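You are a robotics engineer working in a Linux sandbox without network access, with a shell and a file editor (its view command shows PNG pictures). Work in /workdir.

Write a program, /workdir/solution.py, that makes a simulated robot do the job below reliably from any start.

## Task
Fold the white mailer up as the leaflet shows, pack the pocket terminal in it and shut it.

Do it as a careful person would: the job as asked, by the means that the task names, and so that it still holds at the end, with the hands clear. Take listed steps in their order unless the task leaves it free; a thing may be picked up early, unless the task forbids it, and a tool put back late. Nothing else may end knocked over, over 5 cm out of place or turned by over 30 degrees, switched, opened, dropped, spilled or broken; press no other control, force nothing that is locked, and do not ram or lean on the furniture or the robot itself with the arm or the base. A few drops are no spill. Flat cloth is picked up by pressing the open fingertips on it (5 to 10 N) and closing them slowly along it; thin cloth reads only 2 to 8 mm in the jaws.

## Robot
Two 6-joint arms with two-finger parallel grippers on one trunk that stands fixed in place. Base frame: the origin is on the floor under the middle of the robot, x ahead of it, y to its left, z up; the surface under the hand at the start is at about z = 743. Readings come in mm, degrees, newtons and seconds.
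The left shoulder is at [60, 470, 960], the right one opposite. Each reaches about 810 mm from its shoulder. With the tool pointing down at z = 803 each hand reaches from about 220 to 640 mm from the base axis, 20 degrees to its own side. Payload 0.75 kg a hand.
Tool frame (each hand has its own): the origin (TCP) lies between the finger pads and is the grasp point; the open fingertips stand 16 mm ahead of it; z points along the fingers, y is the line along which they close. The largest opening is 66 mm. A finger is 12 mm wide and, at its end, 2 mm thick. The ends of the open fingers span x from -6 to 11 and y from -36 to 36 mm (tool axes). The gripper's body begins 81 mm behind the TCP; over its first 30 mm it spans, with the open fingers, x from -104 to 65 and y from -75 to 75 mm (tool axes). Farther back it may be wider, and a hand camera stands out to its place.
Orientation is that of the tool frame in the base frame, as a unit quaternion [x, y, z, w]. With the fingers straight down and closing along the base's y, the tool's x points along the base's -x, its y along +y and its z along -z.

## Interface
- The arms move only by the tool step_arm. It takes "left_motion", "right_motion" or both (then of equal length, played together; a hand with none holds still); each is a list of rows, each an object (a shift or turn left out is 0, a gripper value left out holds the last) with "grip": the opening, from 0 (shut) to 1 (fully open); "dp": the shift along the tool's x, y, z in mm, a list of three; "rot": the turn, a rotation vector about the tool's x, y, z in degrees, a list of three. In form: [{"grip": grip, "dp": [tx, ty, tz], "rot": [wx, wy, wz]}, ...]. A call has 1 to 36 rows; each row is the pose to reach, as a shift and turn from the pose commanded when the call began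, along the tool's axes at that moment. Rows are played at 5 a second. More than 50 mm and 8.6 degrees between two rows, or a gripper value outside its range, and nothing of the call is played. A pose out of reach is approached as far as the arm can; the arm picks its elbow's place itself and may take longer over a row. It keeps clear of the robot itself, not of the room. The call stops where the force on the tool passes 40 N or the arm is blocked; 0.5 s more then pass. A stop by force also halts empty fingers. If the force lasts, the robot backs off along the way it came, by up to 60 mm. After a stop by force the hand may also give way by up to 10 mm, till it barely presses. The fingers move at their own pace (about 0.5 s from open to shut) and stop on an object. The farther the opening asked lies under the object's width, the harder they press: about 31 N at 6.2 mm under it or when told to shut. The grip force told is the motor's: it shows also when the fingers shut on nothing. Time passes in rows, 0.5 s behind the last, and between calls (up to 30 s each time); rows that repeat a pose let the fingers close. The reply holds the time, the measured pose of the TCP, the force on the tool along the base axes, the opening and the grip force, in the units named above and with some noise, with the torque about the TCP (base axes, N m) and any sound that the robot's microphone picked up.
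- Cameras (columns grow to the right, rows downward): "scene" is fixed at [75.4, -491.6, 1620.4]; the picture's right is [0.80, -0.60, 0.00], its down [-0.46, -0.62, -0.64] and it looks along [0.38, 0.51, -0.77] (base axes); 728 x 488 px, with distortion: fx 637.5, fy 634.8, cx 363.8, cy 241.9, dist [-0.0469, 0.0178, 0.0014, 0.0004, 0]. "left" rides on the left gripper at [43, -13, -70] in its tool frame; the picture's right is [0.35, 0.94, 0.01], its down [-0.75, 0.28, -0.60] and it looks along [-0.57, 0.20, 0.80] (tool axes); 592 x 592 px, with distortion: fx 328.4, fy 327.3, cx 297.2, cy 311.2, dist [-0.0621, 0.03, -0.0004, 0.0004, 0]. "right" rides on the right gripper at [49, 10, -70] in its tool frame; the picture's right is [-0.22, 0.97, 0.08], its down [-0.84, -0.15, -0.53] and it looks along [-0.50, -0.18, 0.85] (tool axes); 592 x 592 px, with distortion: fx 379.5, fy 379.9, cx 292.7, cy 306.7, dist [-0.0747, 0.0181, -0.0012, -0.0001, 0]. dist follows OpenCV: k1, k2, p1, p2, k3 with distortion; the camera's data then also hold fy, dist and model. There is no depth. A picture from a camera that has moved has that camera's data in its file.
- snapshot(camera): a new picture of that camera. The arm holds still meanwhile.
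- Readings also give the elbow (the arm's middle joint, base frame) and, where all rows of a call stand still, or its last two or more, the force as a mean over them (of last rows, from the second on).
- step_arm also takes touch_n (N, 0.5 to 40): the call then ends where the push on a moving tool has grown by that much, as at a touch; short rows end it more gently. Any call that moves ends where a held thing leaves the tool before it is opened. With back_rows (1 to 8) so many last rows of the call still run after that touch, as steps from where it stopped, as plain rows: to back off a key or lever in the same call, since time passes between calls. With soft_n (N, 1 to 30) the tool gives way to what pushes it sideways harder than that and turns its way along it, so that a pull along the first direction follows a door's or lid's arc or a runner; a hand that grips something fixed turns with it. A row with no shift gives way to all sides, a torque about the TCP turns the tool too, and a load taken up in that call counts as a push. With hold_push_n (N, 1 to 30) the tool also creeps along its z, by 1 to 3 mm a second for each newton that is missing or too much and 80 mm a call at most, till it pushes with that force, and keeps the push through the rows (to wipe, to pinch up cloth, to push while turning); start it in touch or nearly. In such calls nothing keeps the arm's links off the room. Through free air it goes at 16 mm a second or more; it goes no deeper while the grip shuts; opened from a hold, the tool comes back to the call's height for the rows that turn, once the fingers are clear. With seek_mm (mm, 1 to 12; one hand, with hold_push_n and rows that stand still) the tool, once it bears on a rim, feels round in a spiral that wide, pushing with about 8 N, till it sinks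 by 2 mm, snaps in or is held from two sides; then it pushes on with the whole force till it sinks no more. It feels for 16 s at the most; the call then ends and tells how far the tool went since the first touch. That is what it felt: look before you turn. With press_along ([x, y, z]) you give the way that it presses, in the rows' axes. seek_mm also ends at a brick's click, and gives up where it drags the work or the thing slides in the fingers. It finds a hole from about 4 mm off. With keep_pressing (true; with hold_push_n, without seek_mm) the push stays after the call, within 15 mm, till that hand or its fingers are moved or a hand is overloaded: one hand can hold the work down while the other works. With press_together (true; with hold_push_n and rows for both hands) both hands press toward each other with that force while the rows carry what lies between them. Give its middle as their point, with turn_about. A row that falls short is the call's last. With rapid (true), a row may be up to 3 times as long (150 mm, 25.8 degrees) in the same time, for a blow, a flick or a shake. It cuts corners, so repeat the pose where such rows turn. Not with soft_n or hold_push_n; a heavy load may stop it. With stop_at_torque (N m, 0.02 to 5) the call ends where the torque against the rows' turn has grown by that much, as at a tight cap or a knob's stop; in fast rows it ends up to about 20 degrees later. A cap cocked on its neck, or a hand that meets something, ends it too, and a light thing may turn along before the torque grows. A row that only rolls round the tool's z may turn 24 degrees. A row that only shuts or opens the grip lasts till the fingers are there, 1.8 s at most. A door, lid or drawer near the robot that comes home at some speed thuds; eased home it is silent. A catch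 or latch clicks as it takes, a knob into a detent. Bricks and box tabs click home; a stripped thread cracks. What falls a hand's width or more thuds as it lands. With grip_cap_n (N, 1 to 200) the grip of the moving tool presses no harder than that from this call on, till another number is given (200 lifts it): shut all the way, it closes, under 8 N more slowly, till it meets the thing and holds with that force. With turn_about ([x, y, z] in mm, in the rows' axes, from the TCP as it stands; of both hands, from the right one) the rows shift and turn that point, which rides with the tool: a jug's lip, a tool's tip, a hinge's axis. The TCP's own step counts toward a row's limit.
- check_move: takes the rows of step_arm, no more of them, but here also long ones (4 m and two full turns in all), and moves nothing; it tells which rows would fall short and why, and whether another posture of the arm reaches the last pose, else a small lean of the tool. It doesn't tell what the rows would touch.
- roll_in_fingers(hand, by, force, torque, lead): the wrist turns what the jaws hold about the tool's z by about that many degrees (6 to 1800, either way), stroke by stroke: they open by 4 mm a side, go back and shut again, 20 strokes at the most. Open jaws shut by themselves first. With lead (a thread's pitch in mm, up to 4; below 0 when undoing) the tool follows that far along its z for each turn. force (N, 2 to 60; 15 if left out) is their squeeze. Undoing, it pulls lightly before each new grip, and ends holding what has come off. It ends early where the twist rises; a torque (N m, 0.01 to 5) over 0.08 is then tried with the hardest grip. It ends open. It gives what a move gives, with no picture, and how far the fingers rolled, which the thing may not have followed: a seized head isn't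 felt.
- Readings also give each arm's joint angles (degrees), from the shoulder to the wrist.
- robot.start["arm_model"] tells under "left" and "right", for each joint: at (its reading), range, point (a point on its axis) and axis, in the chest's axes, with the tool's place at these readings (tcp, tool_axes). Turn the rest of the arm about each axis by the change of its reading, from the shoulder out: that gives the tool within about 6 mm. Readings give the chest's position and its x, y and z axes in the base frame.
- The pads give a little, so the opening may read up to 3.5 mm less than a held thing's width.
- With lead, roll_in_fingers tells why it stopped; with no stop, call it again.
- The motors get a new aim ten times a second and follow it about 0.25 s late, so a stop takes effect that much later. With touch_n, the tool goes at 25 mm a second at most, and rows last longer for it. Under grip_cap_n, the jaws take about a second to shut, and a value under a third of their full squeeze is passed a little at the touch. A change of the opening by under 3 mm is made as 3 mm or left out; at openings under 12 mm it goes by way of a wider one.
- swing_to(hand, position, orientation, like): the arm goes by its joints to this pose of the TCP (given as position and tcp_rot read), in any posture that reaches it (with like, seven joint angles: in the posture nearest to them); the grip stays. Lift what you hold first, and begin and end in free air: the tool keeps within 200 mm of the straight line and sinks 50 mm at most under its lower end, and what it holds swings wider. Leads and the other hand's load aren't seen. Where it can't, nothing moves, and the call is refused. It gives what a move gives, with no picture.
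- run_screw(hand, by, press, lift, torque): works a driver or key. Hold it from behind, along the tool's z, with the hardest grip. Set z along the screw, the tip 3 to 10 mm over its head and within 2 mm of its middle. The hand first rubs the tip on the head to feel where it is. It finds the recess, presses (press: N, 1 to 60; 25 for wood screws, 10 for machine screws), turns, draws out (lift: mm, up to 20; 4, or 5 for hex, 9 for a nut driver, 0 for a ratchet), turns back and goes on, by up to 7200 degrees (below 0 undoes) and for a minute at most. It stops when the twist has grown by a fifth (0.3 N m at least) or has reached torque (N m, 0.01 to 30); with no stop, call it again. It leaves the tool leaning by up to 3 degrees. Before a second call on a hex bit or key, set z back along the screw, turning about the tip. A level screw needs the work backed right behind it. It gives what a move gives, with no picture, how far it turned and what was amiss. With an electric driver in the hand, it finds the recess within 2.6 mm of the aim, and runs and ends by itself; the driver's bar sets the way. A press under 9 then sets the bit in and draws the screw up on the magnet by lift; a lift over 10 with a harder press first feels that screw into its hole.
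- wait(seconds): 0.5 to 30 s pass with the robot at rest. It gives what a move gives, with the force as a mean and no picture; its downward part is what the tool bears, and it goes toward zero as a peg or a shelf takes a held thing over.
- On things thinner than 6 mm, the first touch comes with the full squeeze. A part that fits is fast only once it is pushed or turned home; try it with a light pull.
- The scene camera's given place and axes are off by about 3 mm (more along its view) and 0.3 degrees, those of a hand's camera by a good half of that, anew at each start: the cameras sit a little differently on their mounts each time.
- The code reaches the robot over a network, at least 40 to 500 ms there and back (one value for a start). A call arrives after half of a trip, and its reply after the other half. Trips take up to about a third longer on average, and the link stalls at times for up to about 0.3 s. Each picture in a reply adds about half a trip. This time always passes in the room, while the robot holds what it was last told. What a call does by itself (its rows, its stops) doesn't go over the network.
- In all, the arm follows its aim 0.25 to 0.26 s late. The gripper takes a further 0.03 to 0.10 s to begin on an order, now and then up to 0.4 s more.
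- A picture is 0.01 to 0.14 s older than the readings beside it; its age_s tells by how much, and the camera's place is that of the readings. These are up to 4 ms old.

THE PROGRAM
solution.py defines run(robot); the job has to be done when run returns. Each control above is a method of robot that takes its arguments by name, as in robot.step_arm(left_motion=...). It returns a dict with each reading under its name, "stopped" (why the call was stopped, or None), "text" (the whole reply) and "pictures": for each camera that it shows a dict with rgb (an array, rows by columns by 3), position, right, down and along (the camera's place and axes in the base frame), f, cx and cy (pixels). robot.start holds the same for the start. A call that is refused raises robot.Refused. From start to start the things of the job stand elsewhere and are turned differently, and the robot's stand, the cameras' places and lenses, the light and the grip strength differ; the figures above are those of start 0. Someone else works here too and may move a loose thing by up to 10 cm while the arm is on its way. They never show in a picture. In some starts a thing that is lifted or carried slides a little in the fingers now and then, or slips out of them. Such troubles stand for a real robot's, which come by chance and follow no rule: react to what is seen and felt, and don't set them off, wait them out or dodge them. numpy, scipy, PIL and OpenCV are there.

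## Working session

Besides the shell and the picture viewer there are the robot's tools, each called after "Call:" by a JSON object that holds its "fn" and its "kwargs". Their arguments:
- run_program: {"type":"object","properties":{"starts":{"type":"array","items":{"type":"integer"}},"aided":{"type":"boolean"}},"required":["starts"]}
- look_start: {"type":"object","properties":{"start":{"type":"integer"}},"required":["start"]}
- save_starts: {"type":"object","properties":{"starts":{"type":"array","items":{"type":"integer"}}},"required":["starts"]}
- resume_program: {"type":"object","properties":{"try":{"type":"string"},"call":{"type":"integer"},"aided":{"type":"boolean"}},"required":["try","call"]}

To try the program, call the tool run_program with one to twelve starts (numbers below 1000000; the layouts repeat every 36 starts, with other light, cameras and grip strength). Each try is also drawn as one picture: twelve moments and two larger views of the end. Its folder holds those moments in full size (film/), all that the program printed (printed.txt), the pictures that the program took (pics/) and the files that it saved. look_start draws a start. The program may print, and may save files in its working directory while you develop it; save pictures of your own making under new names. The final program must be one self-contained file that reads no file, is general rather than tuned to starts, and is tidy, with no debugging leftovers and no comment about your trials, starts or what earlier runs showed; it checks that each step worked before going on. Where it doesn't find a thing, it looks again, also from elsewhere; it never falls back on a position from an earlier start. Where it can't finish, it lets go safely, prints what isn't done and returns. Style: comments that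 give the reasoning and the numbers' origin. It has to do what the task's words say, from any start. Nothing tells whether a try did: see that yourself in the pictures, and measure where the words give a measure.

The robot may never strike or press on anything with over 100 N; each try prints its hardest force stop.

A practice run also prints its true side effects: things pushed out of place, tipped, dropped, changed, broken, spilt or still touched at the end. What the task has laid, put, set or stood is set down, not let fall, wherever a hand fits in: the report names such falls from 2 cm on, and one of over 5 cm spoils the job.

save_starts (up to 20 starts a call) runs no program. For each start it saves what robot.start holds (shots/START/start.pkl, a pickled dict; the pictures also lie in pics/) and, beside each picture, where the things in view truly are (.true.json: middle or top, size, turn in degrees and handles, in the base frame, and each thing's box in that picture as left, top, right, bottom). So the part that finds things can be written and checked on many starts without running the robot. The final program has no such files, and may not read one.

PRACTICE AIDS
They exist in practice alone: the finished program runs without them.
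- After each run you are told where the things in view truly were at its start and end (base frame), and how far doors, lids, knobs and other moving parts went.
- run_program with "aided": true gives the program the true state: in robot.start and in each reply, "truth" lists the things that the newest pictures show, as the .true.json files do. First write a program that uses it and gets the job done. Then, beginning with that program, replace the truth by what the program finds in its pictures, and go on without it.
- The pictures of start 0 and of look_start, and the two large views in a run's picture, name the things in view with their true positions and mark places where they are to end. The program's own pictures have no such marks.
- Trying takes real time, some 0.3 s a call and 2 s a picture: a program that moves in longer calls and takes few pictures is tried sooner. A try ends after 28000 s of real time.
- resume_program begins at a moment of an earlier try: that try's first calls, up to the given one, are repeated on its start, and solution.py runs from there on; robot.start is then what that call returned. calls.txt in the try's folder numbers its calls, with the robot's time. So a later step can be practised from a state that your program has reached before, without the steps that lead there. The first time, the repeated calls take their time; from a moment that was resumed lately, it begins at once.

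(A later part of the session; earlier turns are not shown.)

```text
truly, parts that move: white mailer left back ear turns from 90 (shut) to 0 (open) degrees: 0 at the start, -13.8 to 164.8 on the way, 89.5 at the end; white mailer right inner wall turns from 90 (shut) to 0 (open) degrees: 0 at the start, 0 to 107.2 on the way, 90.5 at the end; white mailer right wall top turns from 90 (shut) to 0 (open) degrees: 0 at the start, -0.5 to 100.7 on the way, 89 at the end; white mailer left lid wing turns from 90 (shut) to 0 (open) degrees: 0 at the start, -1.3 to 120.4 on the way, 87.9 at the end; white mailer right back ear turns from 90 (shut) to 0 (open) degrees: 0 at the start, -11.6 to 162.8 on the way, 89.5 at the end; white mailer right outer wall turns from 90 (shut) to 0 (open) degrees: 0 at the start, 0 to 90.5 on the way, 89.5 at the end; white mailer left outer wall turns from 90 (shut) to 0 (open) degrees: 0 at the start, 0 to 90.5 on the way, 89.5 at the end; white mailer left wall top turns from 90 (shut) to 0 (open) degrees: 0 at the start, -0.3 to 102.6 on the way, 90 at the end
putting the terminal aside: the terminal is not in sight
putting the terminal aside: the terminal is not where it was
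Done: the terminal is in the folded mailer, and its lid is shut.

start 353: the program ran to its end; ended at 905 s after 423 calls; force stops 0; side effects: none; picture: runs/098_start353/film.png
truly, at the start (base frame, mm): white mailer middle [352.0, 146.0, 748.0], turned -87.0 degrees; pocket terminal middle [342.0, -97.0, 761.0], turned 70.0 degrees; white mailer inside top [356.0, 146.0, 749.0], turned -87.0 degrees; white mailer right inner wall middle [362.0, -32.0, 747.0], turned to -0.0 degrees (shut 90.0, open 0.0); white mailer right wall top middle [361.0, -4.0, 748.0], turned to -0.0 degrees (shut 90.0, open 0.0); white mailer right outer wall middle [359.0, 24.0, 748.0], turned to -0.0 degrees (shut 90.0, open 0.0); white mailer right front ear middle [278.0, 23.0, 747.0], turned to 0.0 degrees (shut 90.0, open 0.0); white mailer right back ear middle [439.0, 33.0, 748.0], turned to -0.0 degrees (shut 90.0, open 0.0); white mailer right lid wing middle [523.0, 49.0, 748.0], turned to -0.0 degrees (shut 90.0, open 0.0); white mailer front wall middle [270.0, 141.0, 747.0], turned to 0.0 degrees (shut 90.0, open 0.0); white mailer left inner wall middle [341.0, 323.0, 748.0], turned to -0.0 degrees (shut 90.0, open 0.0); white mailer left wall top middle [343.0, 296.0, 748.0], turned to -0.0 degrees (shut 90.0, open 0.0); white mailer back wall middle [434.0, 151.0, 748.0], turned to -0.0 degrees (shut 90.0, open 0.0); white mailer left back ear middle [425.0, 268.0, 748.0], turned to -0.0 degrees (shut 90.0, open 0.0); white mailer left outer wall middle [344.0, 267.0, 748.0], turned to -0.0 degrees (shut 90.0, open 0.0); white mailer left lid wing middle [510.0, 262.0, 748.0], turned to -0.0 degrees (shut 90.0, open 0.0)
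truly, at the end (base frame, mm): white mailer right wall top middle [366.0, -44.0, 799.0], turned to 94.1 degrees (shut 90.0, open 0.0); white mailer left wall top middle [336.0, 142.0, 799.0], turned to 88.6 degrees (shut 90.0, open 0.0); white mailer right lid wing middle [364.0, -38.0, 778.0], turned to 88.8 degrees (shut 90.0, open 0.0); white mailer right outer wall middle [366.0, -46.0, 774.0], turned to 89.5 degrees (shut 90.0, open 0.0); white mailer left lid wing middle [336.0, 136.0, 778.0], turned to 87.8 degrees (shut 90.0, open 0.0); white mailer right inner wall middle [365.0, -41.0, 774.0], turned to 85.1 degrees (shut 90.0, open 0.0); white mailer left outer wall middle [335.0, 144.0, 774.0], turned to 89.5 degrees (shut 90.0, open 0.0); white mailer left inner wall middle [336.0, 139.0, 774.0], turned to 91.6 degrees (shut 90.0, open 0.0); white mailer lid middle [351.0, 49.0, 797.0], turned to 91.5 degrees (shut 90.0, open 0.0); white mailer back wall middle [406.0, 58.0, 773.0], turned to 90.7 degrees (shut 90.0, open 0.0); white mailer front wall middle [295.0, 40.0, 773.0], turned to 89.4 degrees (shut 90.0, open 0.0); white mailer tuck flap middle [297.0, 40.0, 772.0], turned to 88.0 degrees (shut 90.0, open 0.0); flat battery middle [548.0, -350.0, 751.0], turned -107.0 degrees; stripe reader middle [348.0, -409.0, 751.0], turned -75.0 degrees; round speaker middle [435.0, -418.0, 750.0], turned -99.0 degrees; mailer leaflet middle [735.0, 235.0, 879.0], turned -85.0 degrees
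truly, parts that move: white mailer right inner wall turns from 90 (shut) to 0 (open) degrees: -0 at the start, -0 to 109.1 on the way, 85.1 at the end; white mailer right wall top turns from 90 (shut) to 0 (open) degrees: -0 at the start, -0.5 to 100.6 on the way, 94.1 at the end; white mailer right outer wall turns from 90 (shut) to 0 (open) degrees: -0 at the start, -0 to 90.5 on the way, 89.5 at the end; white mailer right front ear turns from 90 (shut) to 0 (open) degrees: 0 at the start, -40.1 to 172 on the way, 89.5 at the end; white mailer right back ear turns from 90 (shut) to 0 (open) degrees: -0 at the start, -12.4 to 163.3 on the way, 89.5 at the end; white mailer right lid wing turns from 90 (shut) to 0 (open) degrees: -0 at the start, -0 to 119.9 on the way, 88.8 at the end; white mailer front wall turns from 90 (shut) to 0 (open) degrees: 0 at the start, 0 to 152.9 on the way, 89.4 at the end; white mailer left inner wall turns from 90 (shut) to 0 (open) degrees: -0 at the start, -0 to 105.9 on the way, 91.6 at the end
putting the terminal aside: stopped in row 9 (right hand): the held thing left the tool; the commanded pose is now the measured one
Done: the terminal is in the folded mailer, and its lid is shut.

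start 354: the program ran to its end; ended at 950 s after 429 calls; force stops 1, the hardest at 42 N; side effects: none; picture: runs/098_start354/film.png
truly, at the start (base frame, mm): white mailer middle [380.0, 271.0, 732.0], turned -92.0 degrees; pocket terminal middle [329.0, -143.0, 744.0], turned 3.0 degrees; white mailer inside top [384.0, 271.0, 733.0], turned -92.0 degrees; white mailer right inner wall middle [375.0, 93.0, 732.0], turned to 0.0 degrees (shut 90.0, open 0.0); white mailer left outer wall middle [384.0, 393.0, 732.0], turned to 0.0 degrees (shut 90.0, open 0.0); white mailer left front ear middle [303.0, 391.0, 732.0], turned to -0.0 degrees (shut 90.0, open 0.0); white mailer left wall top middle [385.0, 421.0, 732.0], turned to 0.0 degrees (shut 90.0, open 0.0); white mailer right wall top middle [376.0, 121.0, 732.0], turned to 0.0 degrees (shut 90.0, open 0.0); white mailer front wall middle [299.0, 273.0, 732.0], turned to 0.0 degrees (shut 90.0, open 0.0); white mailer left inner wall middle [386.0, 449.0, 732.0], turned to 0.0 degrees (shut 90.0, open 0.0); white mailer left back ear middle [464.0, 386.0, 732.0], turned to 0.0 degrees (shut 90.0, open 0.0); white mailer right outer wall middle [377.0, 149.0, 732.0], turned to 0.0 degrees (shut 90.0, open 0.0); white mailer back wall middle [462.0, 269.0, 732.0], turned to -0.0 degrees (shut 90.0, open 0.0); white mailer right front ear middle [296.0, 156.0, 732.0], turned to -0.0 degrees (shut 90.0, open 0.0); white mailer right back ear middle [457.0, 151.0, 732.0], turned to 0.0 degrees (shut 90.0, open 0.0); white mailer left lid wing middle [548.0, 373.0, 732.0], turned to 0.0 degrees (shut 90.0, open 0.0)
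truly, at the end (base frame, mm): white mailer right wall top middle [377.0, -33.0, 784.0], turned to 87.8 degrees (shut 90.0, open 0.0); white mailer left wall top middle [345.0, 152.0, 784.0], turned to 88.4 degrees (shut 90.0, open 0.0); white mailer right lid wing middle [375.0, -28.0, 762.0], turned to 87.9 degrees (shut 90.0, open 0.0); white mailer right outer wall middle [377.0, -35.0, 758.0], turned to 89.5 degrees (shut 90.0, open 0.0); white mailer right inner wall middle [376.0, -31.0, 758.0], turned to 92.3 degrees (shut 90.0, open 0.0); white mailer left lid wing middle [345.0, 146.0, 762.0], turned to 88.1 degrees (shut 90.0, open 0.0); white mailer left outer wall middle [344.0, 154.0, 758.0], turned to 89.5 degrees (shut 90.0, open 0.0); white mailer left inner wall middle [345.0, 149.0, 758.0], turned to 91.7 degrees (shut 90.0, open 0.0); white mailer lid middle [361.0, 59.0, 782.0], turned to 91.5 degrees (shut 90.0, open 0.0); white mailer back wall middle [416.0, 69.0, 758.0], turned to 90.7 degrees (shut 90.0, open 0.0); white mailer front wall middle [305.0, 50.0, 757.0], turned to 89.3 degrees (shut 90.0, open 0.0); white mailer tuck flap middle [308.0, 50.0, 757.0], turned to 88.0 degrees (shut 90.0, open 0.0); round speaker middle [390.0, -370.0, 735.0], turned -139.0 degrees; stripe reader middle [311.0, -404.0, 736.0], turned -100.0 degrees; flat battery middle [546.0, -379.0, 736.0], turned -60.0 degrees; mailer leaflet middle [722.0, 112.0, 864.0], turned -102.0 degrees
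truly, parts that move: white mailer right inner wall turns from 90 (shut) to 0 (open) degrees: 0 at the start, 0 to 105.8 on the way, 92.3 at the end; white mailer left outer wall turns from 90 (shut) to 0 (open) degrees: 0 at the start, 0 to 90.5 on the way, 89.5 at the end; white mailer left front ear turns from 90 (shut) to 0 (open) degrees: -0 at the start, -53 to 171.8 on the way, 89.5 at the end; white mailer left wall top turns from 90 (shut) to 0 (open) degrees: 0 at the start, -0.5 to 101.9 on the way, 88.4 at the end; white mailer right wall top turns from 90 (shut) to 0 (open) degrees: 0 at the start, -0.6 to 102.8 on the way, 87.8 at the end; white mailer front wall turns from 90 (shut) to 0 (open) degrees: 0 at the start, 0 to 156 on the way, 89.3 at the end; white mailer left inner wall turns from 90 (shut) to 0 (open) degrees: 0 at the start, 0 to 106.4 on the way, 91.7 at the end; white mailer left back ear turns from 90 (shut) to 0 (open) degrees: 0 at the start, -12.7 to 163 on the way, 89.5 at the end
bringing the blank between the hands: stopped in row 16 (left hand): the force on the tool passed its limit at 42 N (the readings are from after the stop); the commanded pose is now the measured one
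Done: the terminal is in the folded mailer, and its lid is shut.

start 355: the program ran to its end; ended at 842 s after 397 calls; force stops 0; side effects: none; picture: runs/098_start355/film.png
truly, at the start (base frame, mm): white mailer middle [277.0, 40.0, 741.0], turned -76.0 degrees; pocket terminal middle [502.0, -147.0, 754.0], turned -152.0 degrees; white mailer inside top [281.0, 41.0, 742.0], turned -76.0 degrees; white mailer left lid wing middle [412.0, 183.0, 741.0], turned to 0.0 degrees (shut 90.0, open 0.0); white mailer left back ear middle [327.0, 174.0, 741.0], turned to 0.0 degrees (shut 90.0, open 0.0); white mailer lid middle [435.0, 79.0, 741.0], turned to -0.0 degrees (shut 90.0, open 0.0); white mailer back wall middle [357.0, 60.0, 741.0], turned to -0.0 degrees (shut 90.0, open 0.0); white mailer left outer wall middle [248.0, 158.0, 741.0], turned to 0.0 degrees (shut 90.0, open 0.0); white mailer left wall top middle [241.0, 186.0, 741.0], turned to 0.0 degrees (shut 90.0, open 0.0); white mailer left inner wall middle [234.0, 213.0, 741.0], turned to 0.0 degrees (shut 90.0, open 0.0); white mailer tuck flap middle [511.0, 98.0, 741.0], turned to -0.0 degrees (shut 90.0, open 0.0); white mailer left front ear middle [171.0, 135.0, 741.0], turned to -0.0 degrees (shut 90.0, open 0.0); mailer leaflet middle [667.0, 212.0, 873.0], turned -82.0 degrees; white mailer right lid wing middle [463.0, -24.0, 741.0], turned to 0.0 degrees (shut 90.0, open 0.0); white mailer right front ear middle [228.0, -94.0, 741.0], turned to -0.0 degrees (shut 90.0, open 0.0); white mailer right back ear middle [384.0, -55.0, 741.0], turned to 0.0 degrees (shut 90.0, open 0.0)
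truly, at the end (base frame, mm): white mailer right wall top middle [351.0, -48.0, 794.0], turned to 87.9 degrees (shut 90.0, open 0.0); white mailer left wall top middle [344.0, 140.0, 793.0], turned to 88.9 degrees (shut 90.0, open 0.0); white mailer right lid wing middle [349.0, -42.0, 772.0], turned to 88.8 degrees (shut 90.0, open 0.0); white mailer right outer wall middle [351.0, -50.0, 768.0], turned to 89.5 degrees (shut 90.0, open 0.0); white mailer right inner wall middle [351.0, -45.0, 768.0], turned to 91.3 degrees (shut 90.0, open 0.0); white mailer left lid wing middle [343.0, 134.0, 772.0], turned to 87.9 degrees (shut 90.0, open 0.0); white mailer left outer wall middle [344.0, 142.0, 768.0], turned to 89.5 degrees (shut 90.0, open 0.0); white mailer left inner wall middle [344.0, 137.0, 768.0], turned to 91.3 degrees (shut 90.0, open 0.0); white mailer lid middle [347.0, 46.0, 791.0], turned to 90.7 degrees (shut 90.0, open 0.0); white mailer back wall middle [403.0, 48.0, 767.0], turned to 91.5 degrees (shut 90.0, open 0.0); white mailer front wall middle [291.0, 44.0, 767.0], turned to 89.0 degrees (shut 90.0, open 0.0); white mailer tuck flap middle [293.0, 44.0, 766.0], turned to 88.8 degrees (shut 90.0, open 0.0); mailer leaflet middle [669.0, 211.0, 873.0], turned -82.0 degrees; round speaker middle [309.0, -405.0, 745.0], turned -54.0 degrees; stripe reader middle [241.0, -418.0, 745.0], turned -110.0 degrees; flat battery middle [464.0, -428.0, 746.0], turned -74.0 degrees
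truly, parts that move: white mailer left lid wing turns from 90 (shut) to 0 (open) degrees: 0 at the start, -1.4 to 119.3 on the way, 87.9 at the end; white mailer left back ear turns from 90 (shut) to 0 (open) degrees: 0 at the start, -11.8 to 164.2 on the way, 89.5 at the end; white mailer lid turns from 90 (shut) to 0 (open) degrees: -0 at the start, -27.1 to 90.7 on the way, 90.7 at the end; white mailer back wall turns from 90 (shut) to 0 (open) degrees: -0 at the start, -0 to 145.2 on the way, 91.5 at the end; white mailer left outer wall turns from 90 (shut) to 0 (open) degrees: 0 at the start, -0.1 to 90.5 on the way, 89.5 at the end; white mailer left wall top turns from 90 (shut) to 0 (open) degrees: 0 at the start, -0.3 to 96 on the way, 88.9 at the end; white mailer left inner wall turns from 90 (shut) to 0 (open) degrees: 0 at the start, 0 to 104.6 on the way, 91.3 at the end; white mailer tuck flap turns from 90 (shut) to 0 (open) degrees: -0 at the start, -0 to 117.7 on the way, 88.8 at the end
putting the terminal aside: the terminal is not in sight
raising the long walls: a place is out of the left arm's reach
Done: the terminal is in the folded mailer, and its lid is shut.

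start 356: the program ran to its end; ended at 958 s after 418 calls; force stops 0; side effects: none; picture: runs/098_start356/film.png
truly, at the start (base frame, mm): white mailer middle [433.0, 206.0, 733.0], turned -66.0 degrees; pocket terminal middle [641.0, -107.0, 746.0], turned -89.0 degrees; white mailer inside top [437.0, 208.0, 734.0], turned -66.0 degrees; lower shell middle [371.0, -654.0, 745.0], turned -115.0 degrees; tested board middle [523.0, -557.0, 752.0], turned -63.0 degrees; board rest middle [523.0, -557.0, 739.0], turned -63.0 degrees; aerial frame middle [314.0, -477.0, 738.0], turned -87.0 degrees; white mailer left outer wall middle [385.0, 318.0, 733.0], turned to 0.0 degrees (shut 90.0, open 0.0); white mailer left front ear middle [312.0, 282.0, 733.0], turned to -0.0 degrees (shut 90.0, open 0.0); white mailer left wall top middle [373.0, 344.0, 733.0], turned to 0.0 degrees (shut 90.0, open 0.0); white mailer left inner wall middle [362.0, 370.0, 733.0], turned to 0.0 degrees (shut 90.0, open 0.0); white mailer left back ear middle [460.0, 346.0, 733.0], turned to 0.0 degrees (shut 90.0, open 0.0); white mailer front wall middle [358.0, 174.0, 733.0], turned to 0.0 degrees (shut 90.0, open 0.0); white mailer back wall middle [509.0, 239.0, 733.0], turned to -0.0 degrees (shut 90.0, open 0.0); flat battery middle [502.0, -414.0, 737.0], turned -66.0 degrees; white mailer left lid wing middle [542.0, 370.0, 733.0], turned to 0.0 degrees (shut 90.0, open 0.0)
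truly, at the end (base frame, mm): white mailer right wall top middle [368.0, -38.0, 785.0], turned to 87.6 degrees (shut 90.0, open 0.0); white mailer left wall top middle [358.0, 149.0, 785.0], turned to 87.5 degrees (shut 90.0, open 0.0); white mailer right lid wing middle [366.0, -33.0, 764.0], turned to 87.9 degrees (shut 90.0, open 0.0); white mailer left lid wing middle [357.0, 143.0, 764.0], turned to 88.2 degrees (shut 90.0, open 0.0); white mailer right outer wall middle [368.0, -40.0, 759.0], turned to 89.5 degrees (shut 90.0, open 0.0); white mailer left outer wall middle [358.0, 151.0, 759.0], turned to 89.5 degrees (shut 90.0, open 0.0); white mailer right inner wall middle [367.0, -36.0, 760.0], turned to 92.5 degrees (shut 90.0, open 0.0); white mailer left inner wall middle [358.0, 147.0, 760.0], turned to 92.7 degrees (shut 90.0, open 0.0); white mailer lid middle [363.0, 55.0, 783.0], turned to 90.9 degrees (shut 90.0, open 0.0); white mailer back wall middle [418.0, 58.0, 759.0], turned to 91.3 degrees (shut 90.0, open 0.0); white mailer front wall middle [307.0, 53.0, 759.0], turned to 89.2 degrees (shut 90.0, open 0.0); white mailer tuck flap middle [309.0, 53.0, 758.0], turned to 88.6 degrees (shut 90.0, open 0.0); round speaker middle [410.0, -388.0, 737.0], turned -128.0 degrees; stripe reader middle [353.0, -396.0, 737.0], turned -117.0 degrees; flat battery middle [502.0, -414.0, 737.0], turned -66.0 degrees; aerial frame middle [314.0, -477.0, 738.0], turned -87.0 degrees
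truly, parts that move: white mailer left outer wall turns from 90 (shut) to 0 (open) degrees: 0 at the start, 0 to 90.5 on the way, 89.5 at the end; white mailer left front ear turns from 90 (shut) to 0 (open) degrees: -0 at the start, -54.6 to 170.1 on the way, 89.5 at the end; white mailer left wall top turns from 90 (shut) to 0 (open) degrees: 0 at the start, -0.3 to 100.5 on the way, 87.5 at the end; white mailer left inner wall turns from 90 (shut) to 0 (open) degrees: 0 at the start, 0 to 104.4 on the way, 92.7 at the end; white mailer left back ear turns from 90 (shut) to 0 (open) degrees: 0 at the start, -14.5 to 161.9 on the way, 89.5 at the end; white mailer front wall turns from 90 (shut) to 0 (open) degrees: 0 at the start, 0 to 156.4 on the way, 89.2 at the end; white mailer back wall turns from 90 (shut) to 0 (open) degrees: -0 at the start, -0 to 146.5 on the way, 91.3 at the end; white mailer left lid wing turns from 90 (shut) to 0 (open) degrees: 0 at the start, -1.2 to 123.2 on the way, 88.2 at the end
Done: the terminal is in the folded mailer, and its lid is shut.
```

```bash
cd /workdir && cmp solution.py bak/solution098.py && cmp solution.py runs/098_start356/solution.py && echo same; cat dev/ends.py; cd dev && python ends.py 098; grep -nE "truth|open\(|pickle|imwrite|start [0-9]|TODO" ../solution.py
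```

```text
same
import sys,glob,cv2,numpy as np
ims=[]
for r in sys.argv[1:]:
    for d in sorted(glob.glob(f'/workdir/runs/{r}_start*')):
        sc=sorted(glob.glob(d+'/pics/*right.png'))
        for f in (sc[-3],sc[-1]):
            im=cv2.imread(f)[0:440,60:540]
            im=cv2.resize(im,(200,184),interpolation=cv2.INTER_AREA)
            cv2.putText(im,d.split('start')[-1],(3,15),0,.55,(0,0,255),2)
            ims.append(im)
while len(ims)%8: ims.append(ims[0]*0)
cv2.imwrite('/workdir/pics/ends.png',np.vstack([np.hstack(ims[i:i+8]) for i in range(0,len(ims),8)]))
```

View /workdir/pics/ends.png

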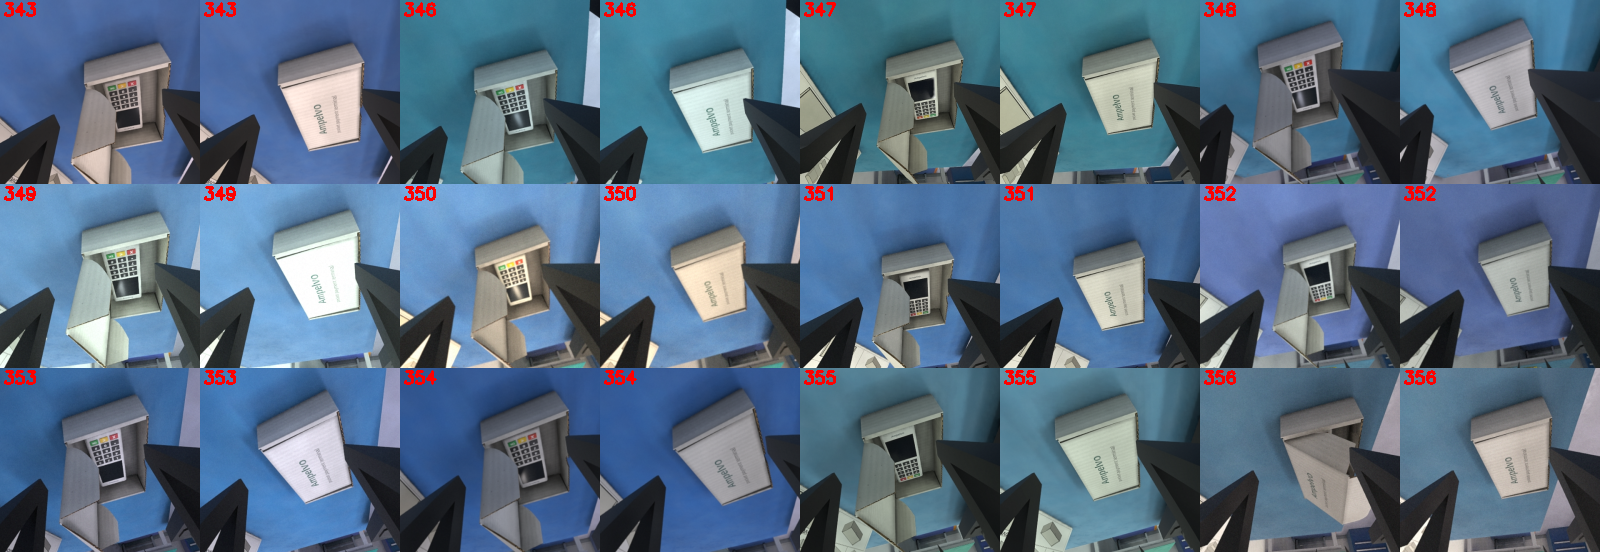

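```bash
cd /workdir && python - <<'E'
import glob,cv2,numpy as np
sc=sorted(glob.glob('runs/098_start356/pics/*right.png'))[-6:]
ims=[]
for f in sc:
    im=cv2.resize(cv2.imread(f)[0:440,60:540],(240,220),interpolation=cv2.INTER_AREA);cv2.putText(im,f[-13:-10],(3,15),0,.55,(0,0,255),2);ims.append(im)
cv2.imwrite('pics/e356.png',np.hstack(ims))
E
```

```text
(no output)
```

View /workdir/pics/e356.png

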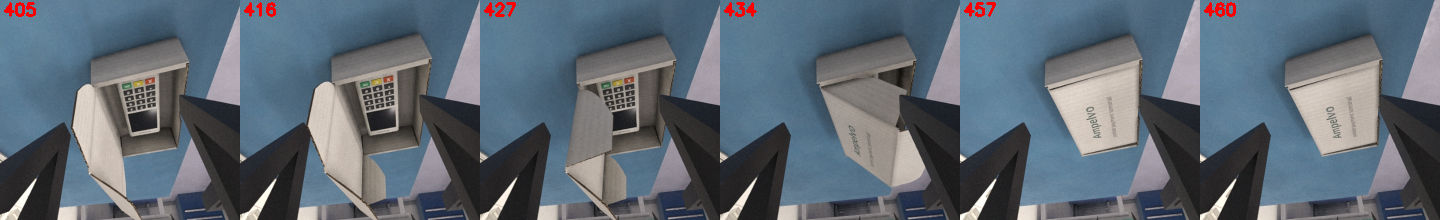

